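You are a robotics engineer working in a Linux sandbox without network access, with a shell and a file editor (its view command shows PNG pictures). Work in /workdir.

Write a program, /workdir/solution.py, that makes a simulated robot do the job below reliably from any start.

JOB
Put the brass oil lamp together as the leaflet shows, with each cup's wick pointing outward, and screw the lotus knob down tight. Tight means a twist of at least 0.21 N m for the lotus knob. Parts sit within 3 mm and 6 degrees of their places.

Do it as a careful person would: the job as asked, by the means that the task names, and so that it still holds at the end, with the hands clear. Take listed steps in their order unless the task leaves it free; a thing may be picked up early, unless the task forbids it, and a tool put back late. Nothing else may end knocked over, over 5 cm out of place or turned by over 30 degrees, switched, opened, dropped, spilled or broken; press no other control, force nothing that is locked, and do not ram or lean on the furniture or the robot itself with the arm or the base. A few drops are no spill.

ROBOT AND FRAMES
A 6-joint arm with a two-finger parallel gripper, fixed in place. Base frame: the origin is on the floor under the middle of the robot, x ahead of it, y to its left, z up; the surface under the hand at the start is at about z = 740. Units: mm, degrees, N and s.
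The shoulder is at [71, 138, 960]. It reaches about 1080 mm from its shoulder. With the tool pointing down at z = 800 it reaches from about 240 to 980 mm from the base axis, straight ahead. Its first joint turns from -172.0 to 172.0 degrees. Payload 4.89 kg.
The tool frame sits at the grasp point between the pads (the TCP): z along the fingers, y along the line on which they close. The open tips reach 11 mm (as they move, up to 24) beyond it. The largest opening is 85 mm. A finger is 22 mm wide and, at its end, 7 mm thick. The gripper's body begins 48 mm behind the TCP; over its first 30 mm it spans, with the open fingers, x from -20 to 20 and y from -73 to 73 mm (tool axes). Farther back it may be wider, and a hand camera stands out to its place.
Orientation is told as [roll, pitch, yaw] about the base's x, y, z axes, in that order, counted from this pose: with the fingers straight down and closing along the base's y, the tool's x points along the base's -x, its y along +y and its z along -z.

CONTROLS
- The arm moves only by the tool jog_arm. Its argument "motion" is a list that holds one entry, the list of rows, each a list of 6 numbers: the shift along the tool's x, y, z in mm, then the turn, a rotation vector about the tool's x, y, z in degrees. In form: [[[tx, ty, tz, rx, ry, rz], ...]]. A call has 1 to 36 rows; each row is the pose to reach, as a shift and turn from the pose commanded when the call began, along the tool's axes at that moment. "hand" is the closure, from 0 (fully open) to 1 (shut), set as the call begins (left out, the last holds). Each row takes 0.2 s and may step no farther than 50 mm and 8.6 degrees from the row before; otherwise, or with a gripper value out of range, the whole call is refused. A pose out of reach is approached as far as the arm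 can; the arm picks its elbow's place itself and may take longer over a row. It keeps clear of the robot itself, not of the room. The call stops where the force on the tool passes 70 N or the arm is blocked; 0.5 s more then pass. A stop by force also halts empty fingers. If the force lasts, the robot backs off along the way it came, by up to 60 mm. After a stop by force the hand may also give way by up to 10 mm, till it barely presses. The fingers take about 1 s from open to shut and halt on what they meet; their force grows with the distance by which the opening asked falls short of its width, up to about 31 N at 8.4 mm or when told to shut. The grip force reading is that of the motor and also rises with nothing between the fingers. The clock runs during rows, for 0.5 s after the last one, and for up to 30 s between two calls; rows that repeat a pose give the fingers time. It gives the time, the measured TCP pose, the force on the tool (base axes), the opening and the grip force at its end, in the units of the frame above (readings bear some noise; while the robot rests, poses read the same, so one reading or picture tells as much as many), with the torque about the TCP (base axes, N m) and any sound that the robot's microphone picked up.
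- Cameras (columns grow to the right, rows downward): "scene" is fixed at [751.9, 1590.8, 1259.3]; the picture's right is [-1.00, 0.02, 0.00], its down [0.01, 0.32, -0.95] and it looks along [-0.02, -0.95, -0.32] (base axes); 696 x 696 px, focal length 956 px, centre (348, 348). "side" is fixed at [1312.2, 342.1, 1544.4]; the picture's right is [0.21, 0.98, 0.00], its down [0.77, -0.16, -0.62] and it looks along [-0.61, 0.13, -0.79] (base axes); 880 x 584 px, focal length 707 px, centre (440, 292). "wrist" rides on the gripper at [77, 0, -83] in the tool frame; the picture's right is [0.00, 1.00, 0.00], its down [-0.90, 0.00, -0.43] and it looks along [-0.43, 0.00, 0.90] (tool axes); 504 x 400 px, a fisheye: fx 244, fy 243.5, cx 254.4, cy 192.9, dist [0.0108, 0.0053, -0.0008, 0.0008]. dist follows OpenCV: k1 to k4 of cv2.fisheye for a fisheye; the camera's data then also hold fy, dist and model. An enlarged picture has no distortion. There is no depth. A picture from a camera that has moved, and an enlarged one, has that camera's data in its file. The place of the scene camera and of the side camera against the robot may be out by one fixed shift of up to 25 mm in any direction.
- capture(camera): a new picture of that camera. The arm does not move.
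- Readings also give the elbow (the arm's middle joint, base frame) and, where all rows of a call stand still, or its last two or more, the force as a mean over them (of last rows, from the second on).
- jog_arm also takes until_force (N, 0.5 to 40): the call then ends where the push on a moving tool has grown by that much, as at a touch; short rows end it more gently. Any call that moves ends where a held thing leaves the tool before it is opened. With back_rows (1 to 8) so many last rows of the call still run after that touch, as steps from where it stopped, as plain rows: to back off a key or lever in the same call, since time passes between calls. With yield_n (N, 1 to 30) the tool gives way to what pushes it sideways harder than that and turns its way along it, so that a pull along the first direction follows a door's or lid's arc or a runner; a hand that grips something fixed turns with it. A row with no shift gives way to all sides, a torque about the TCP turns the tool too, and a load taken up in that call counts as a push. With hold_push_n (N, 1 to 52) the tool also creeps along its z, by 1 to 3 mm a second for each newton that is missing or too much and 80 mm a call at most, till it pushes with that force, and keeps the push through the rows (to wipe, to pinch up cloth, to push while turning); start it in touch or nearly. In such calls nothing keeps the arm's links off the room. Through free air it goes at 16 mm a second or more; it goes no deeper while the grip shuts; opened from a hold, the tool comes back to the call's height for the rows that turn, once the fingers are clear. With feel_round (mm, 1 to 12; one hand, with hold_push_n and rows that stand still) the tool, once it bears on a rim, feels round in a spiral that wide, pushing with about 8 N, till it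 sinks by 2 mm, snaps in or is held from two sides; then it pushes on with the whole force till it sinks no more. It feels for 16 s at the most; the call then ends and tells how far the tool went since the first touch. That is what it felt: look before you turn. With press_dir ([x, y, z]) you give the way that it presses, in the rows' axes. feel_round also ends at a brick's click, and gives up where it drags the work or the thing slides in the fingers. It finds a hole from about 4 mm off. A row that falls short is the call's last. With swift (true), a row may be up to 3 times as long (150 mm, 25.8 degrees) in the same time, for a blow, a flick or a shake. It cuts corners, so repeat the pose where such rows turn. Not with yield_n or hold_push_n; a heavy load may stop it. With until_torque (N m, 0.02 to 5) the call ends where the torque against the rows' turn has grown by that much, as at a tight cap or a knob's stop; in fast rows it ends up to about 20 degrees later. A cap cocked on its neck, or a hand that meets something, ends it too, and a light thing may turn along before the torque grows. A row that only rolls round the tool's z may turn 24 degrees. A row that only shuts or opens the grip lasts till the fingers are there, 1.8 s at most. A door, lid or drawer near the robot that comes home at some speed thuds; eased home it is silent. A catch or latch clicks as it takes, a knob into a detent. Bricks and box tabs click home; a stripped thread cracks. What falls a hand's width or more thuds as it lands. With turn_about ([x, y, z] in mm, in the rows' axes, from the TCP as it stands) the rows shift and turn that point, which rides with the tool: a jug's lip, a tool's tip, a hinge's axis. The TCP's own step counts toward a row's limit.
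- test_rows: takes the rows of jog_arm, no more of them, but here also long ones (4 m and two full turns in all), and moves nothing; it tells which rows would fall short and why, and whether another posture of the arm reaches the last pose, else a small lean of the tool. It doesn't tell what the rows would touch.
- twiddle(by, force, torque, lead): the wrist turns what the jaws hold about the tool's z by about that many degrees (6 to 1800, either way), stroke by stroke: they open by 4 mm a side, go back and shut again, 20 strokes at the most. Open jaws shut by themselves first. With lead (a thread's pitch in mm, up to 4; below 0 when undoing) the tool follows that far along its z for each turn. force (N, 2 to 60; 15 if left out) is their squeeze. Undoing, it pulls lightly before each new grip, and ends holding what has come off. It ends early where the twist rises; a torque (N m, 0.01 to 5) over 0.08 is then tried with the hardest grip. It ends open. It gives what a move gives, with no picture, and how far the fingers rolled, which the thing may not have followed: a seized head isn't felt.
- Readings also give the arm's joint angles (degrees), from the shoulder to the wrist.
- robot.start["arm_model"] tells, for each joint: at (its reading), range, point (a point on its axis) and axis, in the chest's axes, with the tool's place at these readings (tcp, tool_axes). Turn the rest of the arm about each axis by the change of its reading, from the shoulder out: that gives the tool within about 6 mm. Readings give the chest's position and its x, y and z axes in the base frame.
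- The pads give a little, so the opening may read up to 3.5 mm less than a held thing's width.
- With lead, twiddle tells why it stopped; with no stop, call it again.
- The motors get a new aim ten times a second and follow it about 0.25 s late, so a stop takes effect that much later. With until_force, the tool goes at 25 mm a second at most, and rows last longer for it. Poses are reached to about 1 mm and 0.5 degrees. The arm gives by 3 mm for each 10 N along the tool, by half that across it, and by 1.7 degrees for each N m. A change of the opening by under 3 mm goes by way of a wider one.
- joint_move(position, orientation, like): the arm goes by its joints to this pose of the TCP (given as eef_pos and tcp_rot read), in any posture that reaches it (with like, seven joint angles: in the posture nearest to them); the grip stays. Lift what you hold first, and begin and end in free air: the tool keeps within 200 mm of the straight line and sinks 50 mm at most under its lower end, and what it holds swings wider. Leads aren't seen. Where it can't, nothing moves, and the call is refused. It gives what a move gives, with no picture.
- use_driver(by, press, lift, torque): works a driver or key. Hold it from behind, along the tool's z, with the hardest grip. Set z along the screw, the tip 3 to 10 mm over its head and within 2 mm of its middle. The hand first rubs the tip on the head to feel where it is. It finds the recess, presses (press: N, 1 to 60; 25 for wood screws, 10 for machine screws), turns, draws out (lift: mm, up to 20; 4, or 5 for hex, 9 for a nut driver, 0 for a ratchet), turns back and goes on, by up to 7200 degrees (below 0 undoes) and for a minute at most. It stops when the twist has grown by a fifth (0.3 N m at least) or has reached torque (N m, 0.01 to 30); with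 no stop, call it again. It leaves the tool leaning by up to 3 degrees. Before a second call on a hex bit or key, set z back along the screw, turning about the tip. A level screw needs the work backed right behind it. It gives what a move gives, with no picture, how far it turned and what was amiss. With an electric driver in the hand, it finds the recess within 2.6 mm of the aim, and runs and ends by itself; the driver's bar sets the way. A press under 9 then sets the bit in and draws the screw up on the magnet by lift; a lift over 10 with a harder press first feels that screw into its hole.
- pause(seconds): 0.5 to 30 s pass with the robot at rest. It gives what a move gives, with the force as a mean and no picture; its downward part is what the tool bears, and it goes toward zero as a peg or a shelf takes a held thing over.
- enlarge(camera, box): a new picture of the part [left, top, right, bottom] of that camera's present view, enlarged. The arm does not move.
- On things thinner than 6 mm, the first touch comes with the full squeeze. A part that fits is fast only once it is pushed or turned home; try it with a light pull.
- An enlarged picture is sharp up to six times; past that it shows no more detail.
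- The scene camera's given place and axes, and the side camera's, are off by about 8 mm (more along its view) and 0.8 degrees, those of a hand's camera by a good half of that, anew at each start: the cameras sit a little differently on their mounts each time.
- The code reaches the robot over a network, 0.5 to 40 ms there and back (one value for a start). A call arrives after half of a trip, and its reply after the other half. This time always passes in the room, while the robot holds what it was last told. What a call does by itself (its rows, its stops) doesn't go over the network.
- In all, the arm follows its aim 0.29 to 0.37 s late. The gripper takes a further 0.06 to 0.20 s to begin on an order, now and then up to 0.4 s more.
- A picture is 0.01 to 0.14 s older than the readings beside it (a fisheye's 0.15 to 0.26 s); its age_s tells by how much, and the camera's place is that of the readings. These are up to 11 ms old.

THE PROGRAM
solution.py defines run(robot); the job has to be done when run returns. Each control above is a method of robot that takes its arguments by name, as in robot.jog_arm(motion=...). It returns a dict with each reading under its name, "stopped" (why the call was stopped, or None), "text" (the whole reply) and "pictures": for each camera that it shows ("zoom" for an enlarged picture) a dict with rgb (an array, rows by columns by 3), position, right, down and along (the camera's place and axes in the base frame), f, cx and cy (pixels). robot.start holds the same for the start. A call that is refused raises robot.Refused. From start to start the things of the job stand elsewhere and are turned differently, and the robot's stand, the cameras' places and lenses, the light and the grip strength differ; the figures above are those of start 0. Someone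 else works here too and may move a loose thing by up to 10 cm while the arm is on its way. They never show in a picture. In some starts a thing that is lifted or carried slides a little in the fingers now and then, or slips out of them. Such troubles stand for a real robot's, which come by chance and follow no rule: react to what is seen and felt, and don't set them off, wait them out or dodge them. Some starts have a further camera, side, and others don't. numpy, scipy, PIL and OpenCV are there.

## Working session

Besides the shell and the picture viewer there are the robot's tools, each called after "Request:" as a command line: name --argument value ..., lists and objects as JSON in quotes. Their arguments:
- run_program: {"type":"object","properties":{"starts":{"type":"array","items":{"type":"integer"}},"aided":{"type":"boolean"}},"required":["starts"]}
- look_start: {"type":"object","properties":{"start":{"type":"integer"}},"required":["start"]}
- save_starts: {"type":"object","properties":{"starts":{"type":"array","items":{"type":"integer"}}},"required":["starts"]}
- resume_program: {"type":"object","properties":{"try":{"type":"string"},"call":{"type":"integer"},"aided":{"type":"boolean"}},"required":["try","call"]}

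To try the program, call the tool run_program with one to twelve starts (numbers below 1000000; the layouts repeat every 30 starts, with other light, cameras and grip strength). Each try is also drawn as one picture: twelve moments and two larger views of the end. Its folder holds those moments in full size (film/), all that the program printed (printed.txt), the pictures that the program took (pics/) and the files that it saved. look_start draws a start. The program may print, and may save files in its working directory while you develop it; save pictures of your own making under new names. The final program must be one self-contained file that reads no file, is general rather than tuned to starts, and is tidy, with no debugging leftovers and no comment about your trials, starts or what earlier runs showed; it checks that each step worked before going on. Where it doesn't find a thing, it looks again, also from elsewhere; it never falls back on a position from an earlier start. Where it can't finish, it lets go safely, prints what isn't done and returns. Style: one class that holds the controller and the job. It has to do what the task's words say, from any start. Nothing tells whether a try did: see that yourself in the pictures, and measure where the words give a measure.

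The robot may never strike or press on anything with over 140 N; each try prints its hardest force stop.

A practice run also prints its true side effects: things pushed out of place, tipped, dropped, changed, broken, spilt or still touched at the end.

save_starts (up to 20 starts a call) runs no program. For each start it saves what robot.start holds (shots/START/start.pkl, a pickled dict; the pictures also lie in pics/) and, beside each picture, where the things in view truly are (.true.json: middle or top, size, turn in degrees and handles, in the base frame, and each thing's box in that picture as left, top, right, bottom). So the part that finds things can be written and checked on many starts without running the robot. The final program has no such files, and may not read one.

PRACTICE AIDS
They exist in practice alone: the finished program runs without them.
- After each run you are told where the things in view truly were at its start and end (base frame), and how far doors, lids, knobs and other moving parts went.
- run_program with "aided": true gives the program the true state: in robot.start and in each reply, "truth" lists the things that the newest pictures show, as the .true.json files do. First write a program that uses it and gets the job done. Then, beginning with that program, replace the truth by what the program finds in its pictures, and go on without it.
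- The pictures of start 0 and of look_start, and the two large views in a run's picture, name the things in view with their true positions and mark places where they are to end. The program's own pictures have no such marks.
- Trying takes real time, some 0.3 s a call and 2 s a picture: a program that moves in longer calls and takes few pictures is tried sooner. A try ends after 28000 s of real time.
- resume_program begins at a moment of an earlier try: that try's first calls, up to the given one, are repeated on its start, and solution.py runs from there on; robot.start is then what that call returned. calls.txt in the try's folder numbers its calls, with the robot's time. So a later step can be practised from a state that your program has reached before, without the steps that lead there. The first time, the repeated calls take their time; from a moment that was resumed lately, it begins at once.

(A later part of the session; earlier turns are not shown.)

```bash
cd /workdir; cat > summ.py <<'E'
import pickle,json,glob,os
import numpy as np
for s in sorted(int(x) for x in os.listdir('shots')):
    d=pickle.load(open(f'shots/{s}/start.pkl','rb'))
    th={}
    for f in glob.glob(f'shots/{s}/pics/*.true.json'):
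        for t in json.load(open(f))['things']:
            th[(t['name'],tuple(t['centre']))]=t
    print('=====',s,list(d['pictures']) if 'pictures' in d else d.keys(),d['eef_pos'],d['tcp_rot'],d['chest position'], d['joint angles'], len(th))
    for c,p in d['pictures'].items(): print('   ',c,np.round(p['position']),np.round(p['along'],2),p['f'],p['rgb'].shape)
    print('   ','; '.join(f"{t['name']} {t['centre']} {t['size']} {t['yaw']}" for k,t in sorted(th.items()) if t['name'] in('lamp foot','leaflet')))
    print('   ',sorted(set((t['name'],tuple(t['size'])) for t in th.values() if t['name'] not in('lamp foot','leaflet'))))
E
python3 summ.py
```

```text
===== 0 ['scene', 'wrist', 'side'] [566.2, 96.0, 1095.7] [0.0, 0.0, 0.0] [0.0, 0.1, 960.0] [-4.4, 1.1, 0.0, 95.8, 97.0, 90.0, -4.4] 15
    scene [ 752. 1591. 1259.] [-0.02 -0.95 -0.32] 956.1 (696, 696, 3)
    wrist [ 490.   96. 1179.] [ 0.43  0.   -0.9 ] 244.0 (400, 504, 3)
    side [1312.  342. 1544.] [-0.61  0.13 -0.79] 706.6 (584, 880, 3)
    lamp foot [662.0, 423.0, 855.0] [128.0, 128.0, 230.0] 135.0; leaflet [501.0, 149.0, 873.0] [420.0, 193.0, 265.0] 134.0
    [('bell collar', (44.0, 44.0, 24.0)), ('five-armed carrier', (145.0, 139.0, 22.0)), ('long stem', (32.0, 32.0, 50.0)), ('lotus knob', (29.0, 29.0, 53.0)), ('oil cup', (49.0, 36.0, 28.0)), ('short stem', (24.0, 24.0, 36.0)), ('small bead', (25.0, 25.0, 14.0)), ('top bowl', (78.0, 78.0, 26.0)), ('wide ring', (40.0, 40.0, 18.0))]
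===== 1 ['scene', 'wrist', 'side'] [-166.2, 540.6, 1075.2] [0.0, 0.0, 0.0] [-0.2, -0.1, 960.2] [99.5, 11.3, 0.0, 87.5, 98.8, 90.0, 99.5] 16
    scene [-532. 1195. 1193.] [ 0.77 -0.52 -0.37] 583.5 (696, 696, 3)
    wrist [-244.  539. 1158.] [ 0.43 -0.   -0.9 ] 244.0 (400, 504, 3)
    side [ 749. 1237. 1356.] [-0.65 -0.52 -0.55] 669.0 (584, 880, 3)
    lamp foot [101.0, 806.0, 855.0] [128.0, 128.0, 230.0] 176.0; leaflet [-310.0, 406.0, 873.0] [420.0, 193.0, 265.0] -180.0
    [('bell collar', (44.0, 44.0, 24.0)), ('five-armed carrier', (145.0, 139.0, 22.0)), ('long stem', (32.0, 32.0, 50.0)), ('lotus knob', (29.0, 29.0, 53.0)), ('oil cup', (49.0, 36.0, 28.0)), ('short stem', (24.0, 24.0, 36.0)), ('small bead', (25.0, 25.0, 14.0)), ('star die', (58.0, 58.0, 16.0)), ('top bowl', (78.0, 78.0, 26.0)), ('wide ring', (40.0, 40.0, 18.0))]
===== 2 ['scene', 'wrist', 'side'] [-129.2, 545.5, 1078.5] [0.0, 0.0, 0.0] [0.1, 0.0, 960.0] [95.7, 10.0, 0.0, 88.5, 98.5, 90.0, 95.7] 16
    scene [ 961. 1158. 1273.] [-0.75 -0.46 -0.47] 740.8 (696, 696, 3)
    wrist [-205.  545. 1162.] [ 0.43  0.   -0.9 ] 244.0 (400, 504, 3)
    side [-310. 1353. 1349.] [ 0.66 -0.54 -0.52] 802.3 (584, 880, 3)
    lamp foot [316.0, 813.0, 855.0] [128.0, 128.0, 230.0] 176.0
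    [('bell collar', (44.0, 44.0, 24.0)), ('five-armed carrier', (145.0, 139.0, 22.0)), ('long stem', (32.0, 32.0, 50.0)), ('lotus knob', (29.0, 29.0, 53.0)), ('oil cup', (49.0, 36.0, 28.0)), ('short stem', (24.0, 24.0, 36.0)), ('small bead', (25.0, 25.0, 14.0)), ('star die', (58.0, 58.0, 16.0)), ('top bowl', (78.0, 78.0, 26.0)), ('wide ring', (40.0, 40.0, 18.0)), ('wooden piston', (44.0, 44.0, 72.0))]
===== 3 ['scene', 'wrist', 'side'] [-48.1, 473.8, 1081.1] [0.0, 0.0, 0.0] [-0.1, 0.1, 960.1] [86.8, -2.7, 0.0, 101.8, 99.1, 90.0, 86.8] 16
    scene [1169. 1255. 1187.] [-0.85 -0.45 -0.27] 956.1 (696, 696, 3)
    wrist [-125.  475. 1164.] [ 0.43  0.   -0.9 ] 244.0 (400, 504, 3)
    side [-429. 1043. 1343.] [ 0.7  -0.4  -0.59] 728.1 (584, 880, 3)
    lamp foot [193.0, 773.0, 855.0] [128.0, 128.0, 230.0] -42.0; leaflet [161.0, 362.0, 873.0] [420.0, 193.0, 265.0] 178.0
    [('bell collar', (44.0, 44.0, 24.0)), ('five-armed carrier', (145.0, 139.0, 22.0)), ('long stem', (32.0, 32.0, 50.0)), ('lotus knob', (29.0, 29.0, 53.0)), ('oil cup', (49.0, 36.0, 28.0)), ('short stem', (24.0, 24.0, 36.0)), ('small bead', (25.0, 25.0, 14.0)), ('star die', (58.0, 58.0, 16.0)), ('top bowl', (78.0, 78.0, 26.0)), ('wide ring', (40.0, 40.0, 18.0))]
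===== 4 ['scene', 'wrist', 'side'] [-114.5, 440.4, 1002.0] [-0.1, 0.1, 0.0] [0.0, 0.1, 959.9] [95.2, -1.5, 0.0, 112.6, 111.0, 89.9, 95.1] 16
    scene [ 952. 1072. 1179.] [-0.84 -0.39 -0.39] 788.5 (696, 696, 3)
    wrist [-190.  442. 1085.] [ 0.43 -0.   -0.9 ] 244.0 (400, 504, 3)
    side [-237. 1114. 1557.] [ 0.54 -0.33 -0.77] 728.4 (584, 880, 3)
    lamp foot [252.0, 767.0, 855.0] [128.0, 128.0, 230.0] -175.0; leaflet [-310.0, 406.0, 873.0] [420.0, 193.0, 265.0] 180.0
    [('bell collar', (44.0, 44.0, 24.0)), ('five-armed carrier', (145.0, 139.0, 22.0)), ('long stem', (32.0, 32.0, 50.0)), ('lotus knob', (29.0, 29.0, 53.0)), ('oil cup', (49.0, 36.0, 28.0)), ('short stem', (24.0, 24.0, 36.0)), ('small bead', (25.0, 25.0, 14.0)), ('star die', (58.0, 58.0, 16.0)), ('top bowl', (78.0, 78.0, 26.0)), ('wide ring', (40.0, 40.0, 18.0))]
===== 5 ['scene', 'wrist', 'side'] [186.2, 567.7, 1003.9] [0.0, 0.0, 0.0] [-0.1, -0.3, 960.2] [64.1, 13.0, 0.0, 96.1, 109.1, 90.0, 64.1] 16
    scene [ 982. 1106. 1065.] [-0.88 -0.41 -0.24] 832.6 (696, 696, 3)
    wrist [ 108.  568. 1087.] [ 0.43 -0.   -0.9 ] 244.0 (400, 504, 3)
    side [-179. 1006. 1518.] [ 0.55 -0.3  -0.78] 758.2 (584, 880, 3)
    lamp foot [403.0, 776.0, 855.0] [128.0, 128.0, 230.0] -180.0; leaflet [220.0, 402.0, 873.0] [420.0, 193.0, 265.0] 180.0
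    [('bell collar', (44.0, 44.0, 24.0)), ('five-armed carrier', (145.0, 139.0, 22.0)), ('long stem', (32.0, 32.0, 50.0)), ('lotus knob', (29.0, 29.0, 53.0)), ('oil cup', (49.0, 36.0, 28.0)), ('short stem', (24.0, 24.0, 36.0)), ('small bead', (25.0, 25.0, 14.0)), ('star die', (58.0, 58.0, 16.0)), ('top bowl', (78.0, 78.0, 26.0)), ('wide ring', (40.0, 40.0, 18.0))]
===== 6 ['scene', 'wrist', 'side'] [634.2, -5.0, 1067.8] [0.0, 0.0, 0.0] [0.0, 0.1, 960.3] [-14.0, 9.8, 0.0, 90.3, 100.1, 90.0, -14.0] 16
    scene [1242. -802. 1056.] [-0.62  0.75 -0.21] 674.7 (696, 696, 3)
    wrist [ 558.   -7. 1151.] [ 0.43 -0.   -0.9 ] 244.0 (400, 504, 3)
    side [ 853. -718. 1532.] [-0.17  0.6  -0.78] 637.3 (584, 880, 3)
    lamp foot [619.0, -171.0, 855.0] [128.0, 128.0, 230.0] -27.0
    [('bell collar', (44.0, 44.0, 24.0)), ('five-armed carrier', (145.0, 139.0, 22.0)), ('long stem', (32.0, 32.0, 50.0)), ('lotus knob', (29.0, 29.0, 53.0)), ('oil cup', (49.0, 36.0, 28.0)), ('press barrel', (51.0, 51.0, 56.0)), ('short stem', (24.0, 24.0, 36.0)), ('small bead', (25.0, 25.0, 14.0)), ('top bowl', (78.0, 78.0, 26.0)), ('wide ring', (40.0, 40.0, 18.0)), ('wooden piston', (44.0, 44.0, 72.0))]
===== 7 ['scene', 'wrist', 'side'] [325.6, 308.9, 1089.0] [0.0, 0.0, 0.0] [0.0, -0.2, 960.1] [30.1, -14.3, 0.0, 110.3, 96.0, 90.0, 30.1] 15
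    scene [ 974. 1076. 1197.] [-0.82 -0.39 -0.41] 614.9 (696, 696, 3)
    wrist [ 248.  307. 1172.] [ 0.43  0.   -0.9 ] 244.0 (400, 504, 3)
    side [-357. 1018. 1424.] [ 0.69 -0.31 -0.65] 642.6 (584, 880, 3)
    lamp foot [299.0, 748.0, 855.0] [128.0, 128.0, 230.0] -179.0; leaflet [350.0, 394.0, 873.0] [420.0, 193.0, 265.0] 180.0
    [('bell collar', (44.0, 44.0, 24.0)), ('five-armed carrier', (145.0, 139.0, 22.0)), ('long stem', (32.0, 32.0, 50.0)), ('lotus knob', (29.0, 29.0, 53.0)), ('oil cup', (49.0, 36.0, 28.0)), ('short stem', (24.0, 24.0, 36.0)), ('small bead', (25.0, 25.0, 14.0)), ('top bowl', (78.0, 78.0, 26.0)), ('wide ring', (40.0, 40.0, 18.0))]
===== 8 ['scene', 'wrist', 'side'] [402.4, 382.6, 1048.2] [0.0, 0.0, 0.0] [-0.1, 0.1, 960.1] [33.0, 2.1, 0.0, 101.9, 104.0, 90.0, 33.0] 16
    scene [ 527. 1221. 1125.] [ 0.15 -0.94 -0.31] 769.8 (696, 696, 3)
    wrist [ 328.  383. 1131.] [ 0.43 -0.   -0.9 ] 244.0 (400, 504, 3)
    side [1278.  396. 1512.] [-0.66  0.06 -0.75] 636.9 (584, 880, 3)
    lamp foot [615.0, 470.0, 855.0] [128.0, 128.0, 230.0] -39.0
    [('bell collar', (44.0, 44.0, 24.0)), ('five-armed carrier', (145.0, 139.0, 22.0)), ('long stem', (32.0, 32.0, 50.0)), ('lotus knob', (29.0, 29.0, 53.0)), ('oil cup', (49.0, 36.0, 28.0)), ('short stem', (24.0, 24.0, 36.0)), ('small bead', (25.0, 25.0, 14.0)), ('star die', (58.0, 58.0, 16.0)), ('top bowl', (78.0, 78.0, 26.0)), ('wide ring', (40.0, 40.0, 18.0)), ('wooden piston', (44.0, 44.0, 72.0))]
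===== 9 ['scene', 'wrist', 'side'] [87.3, 467.6, 1004.3] [0.0, 0.0, 0.0] [-0.3, -0.1, 959.9] [70.0, -2.4, 0.0, 113.1, 110.7, 90.0, 70.0] 16
    scene [1431.  847. 1128.] [-0.97 -0.11 -0.2 ] 936.2 (696, 696, 3)
    wrist [  10.  466. 1087.] [ 0.43  0.   -0.9 ] 244.0 (400, 504, 3)
    side [ 828.  831. 1532.] [-0.62 -0.14 -0.77] 737.5 (584, 880, 3)
    lamp foot [300.0, 705.0, 855.0] [128.0, 128.0, 230.0] -180.0; leaflet [334.0, 341.0, 873.0] [420.0, 193.0, 265.0] 175.0
    [('bell collar', (44.0, 44.0, 24.0)), ('five-armed carrier', (145.0, 139.0, 22.0)), ('long stem', (32.0, 32.0, 50.0)), ('lotus knob', (29.0, 29.0, 53.0)), ('oil cup', (49.0, 36.0, 28.0)), ('short stem', (24.0, 24.0, 36.0)), ('small bead', (25.0, 25.0, 14.0)), ('star die', (58.0, 58.0, 16.0)), ('top bowl', (78.0, 78.0, 26.0)), ('wide ring', (40.0, 40.0, 18.0))]
===== 10 ['scene', 'wrist', 'side'] [534.0, 240.4, 1052.1] [0.0, 0.0, 0.0] [-0.1, 0.1, 960.0] [12.3, 4.4, 0.0, 98.9, 103.3, 90.0, 12.2] 15
    scene [-515. 1419. 1415.] [ 0.72 -0.55 -0.41] 956.1 (696, 696, 3)
    wrist [ 457.  241. 1135.] [ 0.43 -0.   -0.9 ] 244.0 (400, 504, 3)
    side [1008.  924. 1461.] [-0.68 -0.29 -0.67] 656.9 (584, 880, 3)
    lamp foot [339.0, 698.0, 855.0] [128.0, 128.0, 230.0] 173.0; leaflet [358.0, 353.0, 873.0] [420.0, 193.0, 265.0] 173.0
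    [('bell collar', (44.0, 44.0, 24.0)), ('five-armed carrier', (145.0, 139.0, 22.0)), ('long stem', (32.0, 32.0, 50.0)), ('lotus knob', (29.0, 29.0, 53.0)), ('oil cup', (49.0, 36.0, 28.0)), ('short stem', (24.0, 24.0, 36.0)), ('small bead', (25.0, 25.0, 14.0)), ('top bowl', (78.0, 78.0, 26.0)), ('wide ring', (40.0, 40.0, 18.0))]
===== 11 ['scene', 'wrist', 'side'] [316.2, 400.9, 1033.1] [0.0, 0.0, 0.1] [0.1, -0.3, 959.9] [41.1, -2.6, 0.0, 108.9, 106.2, 90.0, 41.0] 15
    scene [-340. 1356. 1092.] [ 0.71 -0.67 -0.23] 562.0 (696, 696, 3)
    wrist [ 241.  401. 1116.] [ 0.43 -0.   -0.9 ] 244.0 (400, 504, 3)
    side [ 898.  943. 1468.] [-0.7  -0.19 -0.69] 723.1 (584, 880, 3)
    lamp foot [247.0, 676.0, 855.0] [128.0, 128.0, 230.0] 155.0; leaflet [243.0, 332.0, 873.0] [420.0, 193.0, 265.0] 178.0
    [('bell collar', (44.0, 44.0, 24.0)), ('five-armed carrier', (145.0, 139.0, 22.0)), ('long stem', (32.0, 32.0, 50.0)), ('lotus knob', (29.0, 29.0, 53.0)), ('oil cup', (49.0, 36.0, 28.0)), ('short stem', (24.0, 24.0, 36.0)), ('small bead', (25.0, 25.0, 14.0)), ('top bowl', (78.0, 78.0, 26.0)), ('wide ring', (40.0, 40.0, 18.0))]
===== 12 ['scene', 'wrist', 'side'] [578.1, 222.4, 1053.4] [0.0, 0.0, 0.0] [-0.2, -0.0, 960.3] [9.5, 8.8, 0.0, 93.7, 102.5, 90.0, 9.5] 15
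    scene [-279. 1134. 1210.] [ 0.73 -0.52 -0.45] 725.1 (696, 696, 3)
    wrist [ 502.  223. 1137.] [ 0.43 -0.   -0.9 ] 244.0 (400, 504, 3)
    side [1096. 1330. 2148.] [-0.41 -0.43 -0.8 ] 802.3 (584, 880, 3)
    lamp foot [351.0, 677.0, 855.0] [128.0, 128.0, 230.0] -168.0; leaflet [400.0, 351.0, 873.0] [420.0, 193.0, 265.0] -175.0
    [('bell collar', (44.0, 44.0, 24.0)), ('five-armed carrier', (145.0, 139.0, 22.0)), ('long stem', (32.0, 32.0, 50.0)), ('lotus knob', (29.0, 29.0, 53.0)), ('oil cup', (49.0, 36.0, 28.0)), ('short stem', (24.0, 24.0, 36.0)), ('small bead', (25.0, 25.0, 14.0)), ('top bowl', (78.0, 78.0, 26.0)), ('wide ring', (40.0, 40.0, 18.0))]
===== 13 ['scene', 'wrist', 'side'] [62.8, 611.8, 995.2] [0.0, 0.0, 0.0] [0.1, -0.1, 960.0] [77.1, 17.3, 0.0, 91.8, 109.1, 90.0, 77.1] 16
    scene [1242. 1514. 1130.] [-0.71 -0.67 -0.21] 956.1 (696, 696, 3)
    wrist [ -17.  611. 1078.] [ 0.43 -0.   -0.9 ] 244.0 (400, 504, 3)
    side [-132. 1193. 1423.] [ 0.61 -0.48 -0.63] 744.2 (584, 880, 3)
    lamp foot [357.0, 722.0, 855.0] [128.0, 128.0, 230.0] -179.0
    [('bell collar', (44.0, 44.0, 24.0)), ('five-armed carrier', (145.0, 139.0, 22.0)), ('long stem', (32.0, 32.0, 50.0)), ('lotus knob', (29.0, 29.0, 53.0)), ('oil cup', (49.0, 36.0, 28.0)), ('press barrel', (51.0, 51.0, 56.0)), ('short stem', (24.0, 24.0, 36.0)), ('small bead', (25.0, 25.0, 14.0)), ('top bowl', (78.0, 78.0, 26.0)), ('wide ring', (40.0, 40.0, 18.0)), ('wooden piston', (44.0, 44.0, 72.0))]
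===== 14 ['scene', 'wrist', 'side'] [373.7, 459.9, 1088.6] [0.0, 0.0, 0.0] [0.1, -0.1, 959.9] [41.8, 7.0, 0.0, 90.5, 97.5, 90.0, 41.8] 16
    scene [ 470. 1163. 1131.] [ 0.33 -0.89 -0.31] 642.9 (696, 696, 3)
    wrist [ 295.  460. 1172.] [ 0.43  0.   -0.9 ] 244.0 (400, 504, 3)
    side [1449.  235. 1314.] [-0.83  0.21 -0.52] 674.2 (584, 880, 3)
    lamp foot [690.0, 414.0, 855.0] [128.0, 128.0, 230.0] -148.0
    [('bell collar', (44.0, 44.0, 24.0)), ('five-armed carrier', (145.0, 139.0, 22.0)), ('long stem', (32.0, 32.0, 50.0)), ('lotus knob', (29.0, 29.0, 53.0)), ('oil cup', (49.0, 36.0, 28.0)), ('short stem', (24.0, 24.0, 36.0)), ('small bead', (25.0, 25.0, 14.0)), ('star die', (58.0, 58.0, 16.0)), ('top bowl', (78.0, 78.0, 26.0)), ('wide ring', (40.0, 40.0, 18.0)), ('wooden piston', (44.0, 44.0, 72.0))]
===== 15 ['scene', 'wrist', 'side'] [194.6, 125.0, 867.8] [-2.4, 21.5, 0.6] [-0.0, -0.0, 960.0] [0.5, -28.6, 0.0, 149.9, 99.7, 92.4, 0.0] 16
    scene [1330.  394. 1284.] [-0.57 -0.69 -0.45] 725.0 (696, 696, 3)
    wrist [153. 130. 973.] [ 0.07 -0.04 -1.  ] 244.0 (400, 504, 3)
    side [ 961. -779. 1682.] [-0.21  0.55 -0.81] 720.9 (584, 880, 3)
    lamp foot [686.0, -271.0, 855.0] [128.0, 128.0, 230.0] -177.0; leaflet [356.0, 310.0, 873.0] [420.0, 193.0, 265.0] 90.0
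    [('bell collar', (44.0, 44.0, 24.0)), ('five-armed carrier', (145.0, 139.0, 22.0)), ('long stem', (32.0, 32.0, 50.0)), ('lotus knob', (29.0, 29.0, 53.0)), ('oil cup', (49.0, 36.0, 28.0)), ('short stem', (24.0, 24.0, 36.0)), ('small bead', (25.0, 25.0, 14.0)), ('star die', (58.0, 58.0, 16.0)), ('top bowl', (78.0, 78.0, 26.0)), ('wide ring', (40.0, 40.0, 18.0))]
===== 16 ['scene', 'wrist', 'side'] [13.6, 523.8, 1006.4] [0.0, 0.0, 0.0] [-0.0, 0.1, 959.9] [80.3, 5.4, 0.0, 104.6, 110.1, 90.0, 80.3] 16
    scene [ 848. 1340. 1137.] [-0.68 -0.65 -0.34] 754.2 (696, 696, 3)
    wrist [ -62.  524. 1090.] [ 0.43 -0.   -0.9 ] 244.0 (400, 504, 3)
    side [-187. 1192. 1432.] [ 0.52 -0.55 -0.66] 802.3 (584, 880, 3)
    lamp foot [269.0, 805.0, 855.0] [128.0, 128.0, 230.0] 91.0
    [('bell collar', (44.0, 44.0, 24.0)), ('five-armed carrier', (145.0, 139.0, 22.0)), ('long stem', (32.0, 32.0, 50.0)), ('lotus knob', (29.0, 29.0, 53.0)), ('oil cup', (49.0, 36.0, 28.0)), ('short stem', (24.0, 24.0, 36.0)), ('small bead', (25.0, 25.0, 14.0)), ('star die', (58.0, 58.0, 16.0)), ('top bowl', (78.0, 78.0, 26.0)), ('wide ring', (40.0, 40.0, 18.0)), ('wooden piston', (44.0, 44.0, 72.0))]
===== 17 ['scene', 'wrist', 'side'] [558.9, 38.6, 998.9] [0.0, 0.0, 0.0] [-0.1, 0.2, 960.0] [-11.1, 2.4, 0.0, 109.2, 111.5, 90.0, -11.1] 15
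    scene [1435.  163. 1190.] [-0.86  0.31 -0.39] 556.5 (696, 696, 3)
    wrist [ 481.   37. 1082.] [ 0.43 -0.   -0.9 ] 244.0 (400, 504, 3)
    side [ 462. 1013. 1487.] [ 0.3  -0.61 -0.74] 674.5 (584, 880, 3)
    lamp foot [773.0, 520.0, 855.0] [128.0, 128.0, 230.0] -127.0; leaflet [419.0, 218.0, 873.0] [420.0, 193.0, 265.0] 134.0
    [('bell collar', (44.0, 44.0, 24.0)), ('five-armed carrier', (145.0, 139.0, 22.0)), ('long stem', (32.0, 32.0, 50.0)), ('lotus knob', (29.0, 29.0, 53.0)), ('oil cup', (49.0, 36.0, 28.0)), ('short stem', (24.0, 24.0, 36.0)), ('small bead', (25.0, 25.0, 14.0)), ('top bowl', (78.0, 78.0, 26.0)), ('wide ring', (40.0, 40.0, 18.0))]
===== 19 ['scene', 'wrist', 'side'] [604.5, 164.4, 991.3] [0.0, 0.0, 0.0] [-0.1, -0.2, 960.0] [3.2, 11.9, 0.0, 99.4, 111.3, 90.0, 3.2] 15
    scene [1317.  -88. 1074.] [-0.77  0.59 -0.24] 610.5 (696, 696, 3)
    wrist [ 529.  164. 1074.] [ 0.43  0.   -0.9 ] 244.0 (400, 504, 3)
    side [1382.  198. 1859.] [-0.59  0.19 -0.79] 802.3 (584, 880, 3)
    lamp foot [653.0, 378.0, 855.0] [128.0, 128.0, 230.0] 175.0; leaflet [455.0, 100.0, 873.0] [420.0, 193.0, 265.0] 130.0
    [('bell collar', (44.0, 44.0, 24.0)), ('five-armed carrier', (145.0, 139.0, 22.0)), ('long stem', (32.0, 32.0, 50.0)), ('lotus knob', (29.0, 29.0, 53.0)), ('oil cup', (49.0, 36.0, 28.0)), ('short stem', (24.0, 24.0, 36.0)), ('small bead', (25.0, 25.0, 14.0)), ('top bowl', (78.0, 78.0, 26.0)), ('wide ring', (40.0, 40.0, 18.0))]
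===== 20 ['scene', 'wrist', 'side'] [157.7, 453.7, 1045.1] [0.0, 0.0, 0.0] [-0.1, 0.2, 960.1] [61.1, -4.8, 0.0, 109.0, 104.2, 90.0, 61.1] 16
    scene [-412. 1081. 1148.] [ 0.8  -0.46 -0.38] 665.8 (696, 696, 3)
    wrist [  81.  452. 1128.] [ 0.43  0.   -0.9 ] 244.0 (400, 504, 3)
    side [ 636. 1048. 1500.] [-0.48 -0.4  -0.78] 637.7 (584, 880, 3)
    lamp foot [214.0, 725.0, 855.0] [128.0, 128.0, 230.0] -173.0; leaflet [203.0, 332.0, 873.0] [420.0, 193.0, 265.0] 179.0
    [('bell collar', (44.0, 44.0, 24.0)), ('five-armed carrier', (145.0, 139.0, 22.0)), ('long stem', (32.0, 32.0, 50.0)), ('lotus knob', (29.0, 29.0, 53.0)), ('oil cup', (49.0, 36.0, 28.0)), ('short stem', (24.0, 24.0, 36.0)), ('small bead', (25.0, 25.0, 14.0)), ('star die', (58.0, 58.0, 16.0)), ('top bowl', (78.0, 78.0, 26.0)), ('wide ring', (40.0, 40.0, 18.0))]
===== 21 ['scene', 'wrist', 'side'] [305.2, -437.7, 1054.2] [0.0, 0.0, 0.0] [-0.0, 0.0, 960.0] [-76.2, 0.2, 0.0, 102.9, 103.1, 90.0, -76.2] 16
    scene [1088.  553. 1260.] [-0.5  -0.8  -0.32] 913.7 (696, 696, 3)
    wrist [ 230. -438. 1137.] [ 0.43  0.   -0.9 ] 244.0 (400, 504, 3)
    side [-170. -728. 1384.] [ 0.7   0.37 -0.61] 738.2 (584, 880, 3)
    lamp foot [539.0, -502.0, 855.0] [128.0, 128.0, 230.0] 136.0
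    [('bell collar', (44.0, 44.0, 24.0)), ('brass die', (58.0, 58.0, 16.0)), ('five-armed carrier', (145.0, 139.0, 22.0)), ('long stem', (32.0, 32.0, 50.0)), ('lotus knob', (29.0, 29.0, 53.0)), ('oil cup', (49.0, 36.0, 28.0)), ('press barrel', (51.0, 51.0, 56.0)), ('short stem', (24.0, 24.0, 36.0)), ('small bead', (25.0, 25.0, 14.0)), ('top bowl', (78.0, 78.0, 26.0)), ('wide ring', (40.0, 40.0, 18.0))]
===== 22 ['scene', 'wrist', 'side'] [396.0, -256.1, 1014.8] [0.0, 0.0, 0.0] [-0.0, 0.2, 960.0] [-55.8, -9.7, 0.0, 117.9, 108.1, 90.0, -55.8] 16
    scene [ 752. 1212. 1370.] [ 0.02 -0.91 -0.42] 956.1 (696, 696, 3)
    wrist [ 319. -258. 1098.] [ 0.43  0.   -0.9 ] 244.0 (400, 504, 3)
    side [1334. 1820. 1950.] [-0.27 -0.82 -0.5 ] 802.3 (584, 880, 3)
    lamp foot [799.0, 86.0, 855.0] [128.0, 128.0, 230.0] 44.0
    [('bell collar', (44.0, 44.0, 24.0)), ('five-armed carrier', (145.0, 139.0, 22.0)), ('long stem', (32.0, 32.0, 50.0)), ('lotus knob', (29.0, 29.0, 53.0)), ('oil cup', (49.0, 36.0, 28.0)), ('press barrel', (51.0, 51.0, 56.0)), ('press stand', (200.0, 140.0, 194.0)), ('short stem', (24.0, 24.0, 36.0)), ('small bead', (25.0, 25.0, 14.0)), ('top bowl', (78.0, 78.0, 26.0)), ('wide ring', (40.0, 40.0, 18.0))]
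===== 23 ['scene', 'wrist', 'side'] [540.6, -147.1, 1013.0] [0.0, 0.0, 0.0] [-0.1, 0.0, 960.1] [-32.5, 2.0, 0.0, 107.3, 109.3, 90.0, -32.5] 16
    scene [1224.  484. 1129.] [-0.56 -0.78 -0.28] 624.5 (696, 696, 3)
    wrist [ 466. -147. 1096.] [ 0.43  0.   -0.9 ] 244.0 (400, 504, 3)
    side [1314.  491. 1734.] [-0.46 -0.55 -0.69] 802.3 (584, 880, 3)
    lamp foot [690.0, -189.0, 855.0] [128.0, 128.0, 230.0] 85.0; leaflet [329.0, -209.0, 873.0] [420.0, 193.0, 265.0] 87.0
    [('bell collar', (44.0, 44.0, 24.0)), ('five-armed carrier', (145.0, 139.0, 22.0)), ('long stem', (32.0, 32.0, 50.0)), ('lotus knob', (29.0, 29.0, 53.0)), ('oil cup', (49.0, 36.0, 28.0)), ('short stem', (24.0, 24.0, 36.0)), ('small bead', (25.0, 25.0, 14.0)), ('star die', (58.0, 58.0, 16.0)), ('top bowl', (78.0, 78.0, 26.0)), ('wide ring', (40.0, 40.0, 18.0))]
===== 24 ['scene', 'wrist', 'side'] [256.9, 562.9, 1076.5] [0.0, 0.0, 0.0] [0.0, 0.1, 960.1] [57.7, 12.7, 0.0, 85.5, 98.2, 90.0, 57.7] 16
    scene [1500.  292. 1109.] [-0.94  0.19 -0.29] 761.1 (696, 696, 3)
    wrist [ 178.  564. 1160.] [ 0.43 -0.   -0.9 ] 244.0 (400, 504, 3)
    side [ 310. 1097. 1412.] [ 0.39 -0.69 -0.61] 802.3 (584, 880, 3)
    lamp foot [721.0, 453.0, 855.0] [128.0, 128.0, 230.0] 144.0; leaflet [68.0, 577.0, 873.0] [420.0, 193.0, 265.0] 135.0
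    [('bell collar', (44.0, 44.0, 24.0)), ('five-armed carrier', (145.0, 139.0, 22.0)), ('long stem', (32.0, 32.0, 50.0)), ('lotus knob', (29.0, 29.0, 53.0)), ('oil cup', (49.0, 36.0, 28.0)), ('short stem', (24.0, 24.0, 36.0)), ('small bead', (25.0, 25.0, 14.0)), ('star die', (58.0, 58.0, 16.0)), ('top bowl', (78.0, 78.0, 26.0)), ('wide ring', (40.0, 40.0, 18.0))]
===== 25 ['scene', 'wrist', 'side'] [488.8, 244.1, 1091.7] [0.0, -0.1, 0.0] [-0.1, -0.1, 959.9] [13.9, -1.9, 0.0, 99.4, 97.6, 90.0, 13.9] 15
    scene [-911. 1405. 1549.] [ 0.79 -0.47 -0.4 ] 956.1 (696, 696, 3)
    wrist [ 411.  245. 1175.] [ 0.43  0.   -0.9 ] 244.0 (400, 504, 3)
    side [-143.  935. 1560.] [ 0.6  -0.31 -0.74] 672.7 (584, 880, 3)
    lamp foot [348.0, 688.0, 855.0] [128.0, 128.0, 230.0] -161.0; leaflet [265.0, 342.0, 873.0] [420.0, 193.0, 265.0] -179.0
    [('bell collar', (44.0, 44.0, 24.0)), ('five-armed carrier', (145.0, 139.0, 22.0)), ('long stem', (32.0, 32.0, 50.0)), ('lotus knob', (29.0, 29.0, 53.0)), ('oil cup', (49.0, 36.0, 28.0)), ('short stem', (24.0, 24.0, 36.0)), ('small bead', (25.0, 25.0, 14.0)), ('top bowl', (78.0, 78.0, 26.0)), ('wide ring', (40.0, 40.0, 18.0))]
===== 26 ['scene', 'wrist', 'side'] [399.0, 353.8, 1069.8] [0.0, 0.0, 0.0] [0.2, 0.0, 960.0] [30.3, -1.9, 0.0, 102.6, 100.7, 90.0, 30.3] 16
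    scene [ 201. 1092. 1128.] [ 0.58 -0.76 -0.31] 623.1 (696, 696, 3)
    wrist [ 321.  355. 1153.] [ 0.43 -0.   -0.9 ] 244.0 (400, 504, 3)
    side [ 644. 1038. 1514.] [ 0.05 -0.68 -0.73] 802.3 (584, 880, 3)
    lamp foot [768.0, 428.0, 855.0] [128.0, 128.0, 230.0] 52.0; leaflet [396.0, 151.0, 873.0] [420.0, 193.0, 265.0] 136.0
    [('bell collar', (44.0, 44.0, 24.0)), ('five-armed carrier', (145.0, 139.0, 22.0)), ('long stem', (32.0, 32.0, 50.0)), ('lotus knob', (29.0, 29.0, 53.0)), ('oil cup', (49.0, 36.0, 28.0)), ('short stem', (24.0, 24.0, 36.0)), ('small bead', (25.0, 25.0, 14.0)), ('star die', (58.0, 58.0, 16.0)), ('top bowl', (78.0, 78.0, 26.0)), ('wide ring', (40.0, 40.0, 18.0))]
===== 27 ['scene', 'wrist', 'side'] [-220.0, 490.5, 1089.9] [0.0, 0.0, 0.0] [-0.1, -0.1, 960.0] [106.0, 8.0, 0.0, 89.1, 97.2, 90.0, 106.0] 16
    scene [ 949. 1119. 1223.] [-0.83 -0.38 -0.41] 676.1 (696, 696, 3)
    wrist [-297.  489. 1173.] [ 0.43 -0.   -0.9 ] 244.0 (400, 504, 3)
    side [ 793. 1316. 1882.] [-0.49 -0.44 -0.75] 748.7 (584, 880, 3)
    lamp foot [244.0, 763.0, 855.0] [128.0, 128.0, 230.0] -87.0; leaflet [-310.0, 406.0, 873.0] [420.0, 193.0, 265.0] 180.0
    [('bell collar', (44.0, 44.0, 24.0)), ('five-armed carrier', (145.0, 139.0, 22.0)), ('long stem', (32.0, 32.0, 50.0)), ('lotus knob', (29.0, 29.0, 53.0)), ('oil cup', (49.0, 36.0, 28.0)), ('press bridge', (172.0, 26.0, 22.0)), ('short stem', (24.0, 24.0, 36.0)), ('small bead', (25.0, 25.0, 14.0)), ('top bowl', (78.0, 78.0, 26.0)), ('wide ring', (40.0, 40.0, 18.0))]
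===== 28 ['scene', 'wrist', 'side'] [408.1, 182.5, 1034.4] [0.0, 0.0, 0.0] [-0.1, -0.1, 960.1] [7.7, -15.2, 0.0, 119.0, 103.9, 90.0, 7.7] 15
    scene [1480. 1066. 1161.] [-0.92 -0.32 -0.23] 764.6 (696, 696, 3)
    wrist [ 332.  182. 1117.] [ 0.43 -0.   -0.9 ] 244.0 (400, 504, 3)
    side [ 847.  920. 1602.] [-0.51 -0.25 -0.82] 681.6 (584, 880, 3)
    lamp foot [366.0, 673.0, 855.0] [128.0, 128.0, 230.0] 90.0; leaflet [325.0, 324.0, 873.0] [420.0, 193.0, 265.0] -178.0
    [('bell collar', (44.0, 44.0, 24.0)), ('five-armed carrier', (145.0, 139.0, 22.0)), ('long stem', (32.0, 32.0, 50.0)), ('lotus knob', (29.0, 29.0, 53.0)), ('oil cup', (49.0, 36.0, 28.0)), ('short stem', (24.0, 24.0, 36.0)), ('small bead', (25.0, 25.0, 14.0)), ('top bowl', (78.0, 78.0, 26.0)), ('wide ring', (40.0, 40.0, 18.0))]
===== 29 ['scene', 'wrist', 'side'] [34.5, 467.8, 1012.1] [0.0, 0.0, 0.0] [-0.1, 0.1, 959.9] [76.5, -2.8, 0.0, 112.2, 109.4, 90.0, 76.5] 16
    scene [-493. 1128. 1105.] [ 0.87 -0.4  -0.28] 572.9 (696, 696, 3)
    wrist [ -42.  467. 1095.] [ 0.43  0.   -0.9 ] 244.0 (400, 504, 3)
    side [ 802. 1154. 1480.] [-0.63 -0.35 -0.69] 681.8 (584, 880, 3)
    lamp foot [219.0, 749.0, 855.0] [128.0, 128.0, 230.0] -172.0; leaflet [226.0, 397.0, 873.0] [420.0, 193.0, 265.0] 175.0
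    [('bell collar', (44.0, 44.0, 24.0)), ('five-armed carrier', (145.0, 139.0, 22.0)), ('long stem', (32.0, 32.0, 50.0)), ('lotus knob', (29.0, 29.0, 53.0)), ('oil cup', (49.0, 36.0, 28.0)), ('short stem', (24.0, 24.0, 36.0)), ('small bead', (25.0, 25.0, 14.0)), ('star die', (58.0, 58.0, 16.0)), ('top bowl', (78.0, 78.0, 26.0)), ('wide ring', (40.0, 40.0, 18.0))]
===== 48 ['scene', 'wrist', 'side'] [604.5, 2.2, 1009.3] [0.0, 0.0, 0.0] [-0.0, 0.1, 960.0] [-14.0, 7.8, 0.0, 101.5, 109.3, 90.0, -14.0] 15
    scene [ 529. 1156. 1193.] [ 0.16 -0.9  -0.39] 707.9 (696, 696, 3)
    wrist [ 531.    2. 1088.] [ 0.43  0.   -0.9 ] 244.0 (400, 504, 3)
    side [1632.  219. 1670.] [-0.75  0.13 -0.65] 802.3 (584, 880, 3)
    lamp foot [679.0, 348.0, 855.0] [128.0, 128.0, 230.0] -121.0; leaflet [389.0, 160.0, 873.0] [420.0, 193.0, 265.0] 139.0
    [('bell collar', (44.0, 44.0, 24.0)), ('five-armed carrier', (145.0, 139.0, 22.0)), ('long stem', (32.0, 32.0, 50.0)), ('lotus knob', (29.0, 29.0, 53.0)), ('oil cup', (49.0, 36.0, 28.0)), ('short stem', (24.0, 24.0, 36.0)), ('small bead', (25.0, 25.0, 14.0)), ('top bowl', (78.0, 78.0, 26.0)), ('wide ring', (40.0, 40.0, 18.0))]
```

```bash
cd /workdir; cat > mont.py <<'E'
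import pickle,sys,cv2,numpy as np,os
def pics(s): return pickle.load(open(f'shots/{s}/start.pkl','rb'))['pictures']
cam=sys.argv[1]; ss=[int(x) for x in sys.argv[3:]]
ims=[]
for s in ss:
    im=pics(s)[cam]['rgb'][:,:,::-1].copy()
    cv2.putText(im,str(s),(10,40),0,1.3,(0,255,255),2)
    ims.append(cv2.resize(im,None,fx=0.7,fy=0.7,interpolation=cv2.INTER_AREA))
n=3 if cam=='side' else 4
while len(ims)%n: ims.append(ims[0]*0)
cv2.imwrite(sys.argv[2],np.vstack([np.hstack(ims[i:i+n]) for i in range(0,len(ims),n)]))
E
mkdir -p v; python3 mont.py side v/a.png 1 2 3 4 5 6 7 8 9 10 11 12; python3 mont.py side v/b.png 13 14 15 16 17 19 20 21 22 23 24 25; python3 mont.py scene v/c.png 1 2 3 4 5 6 7 8 9 10 11 12
```

```text
(no output)
```

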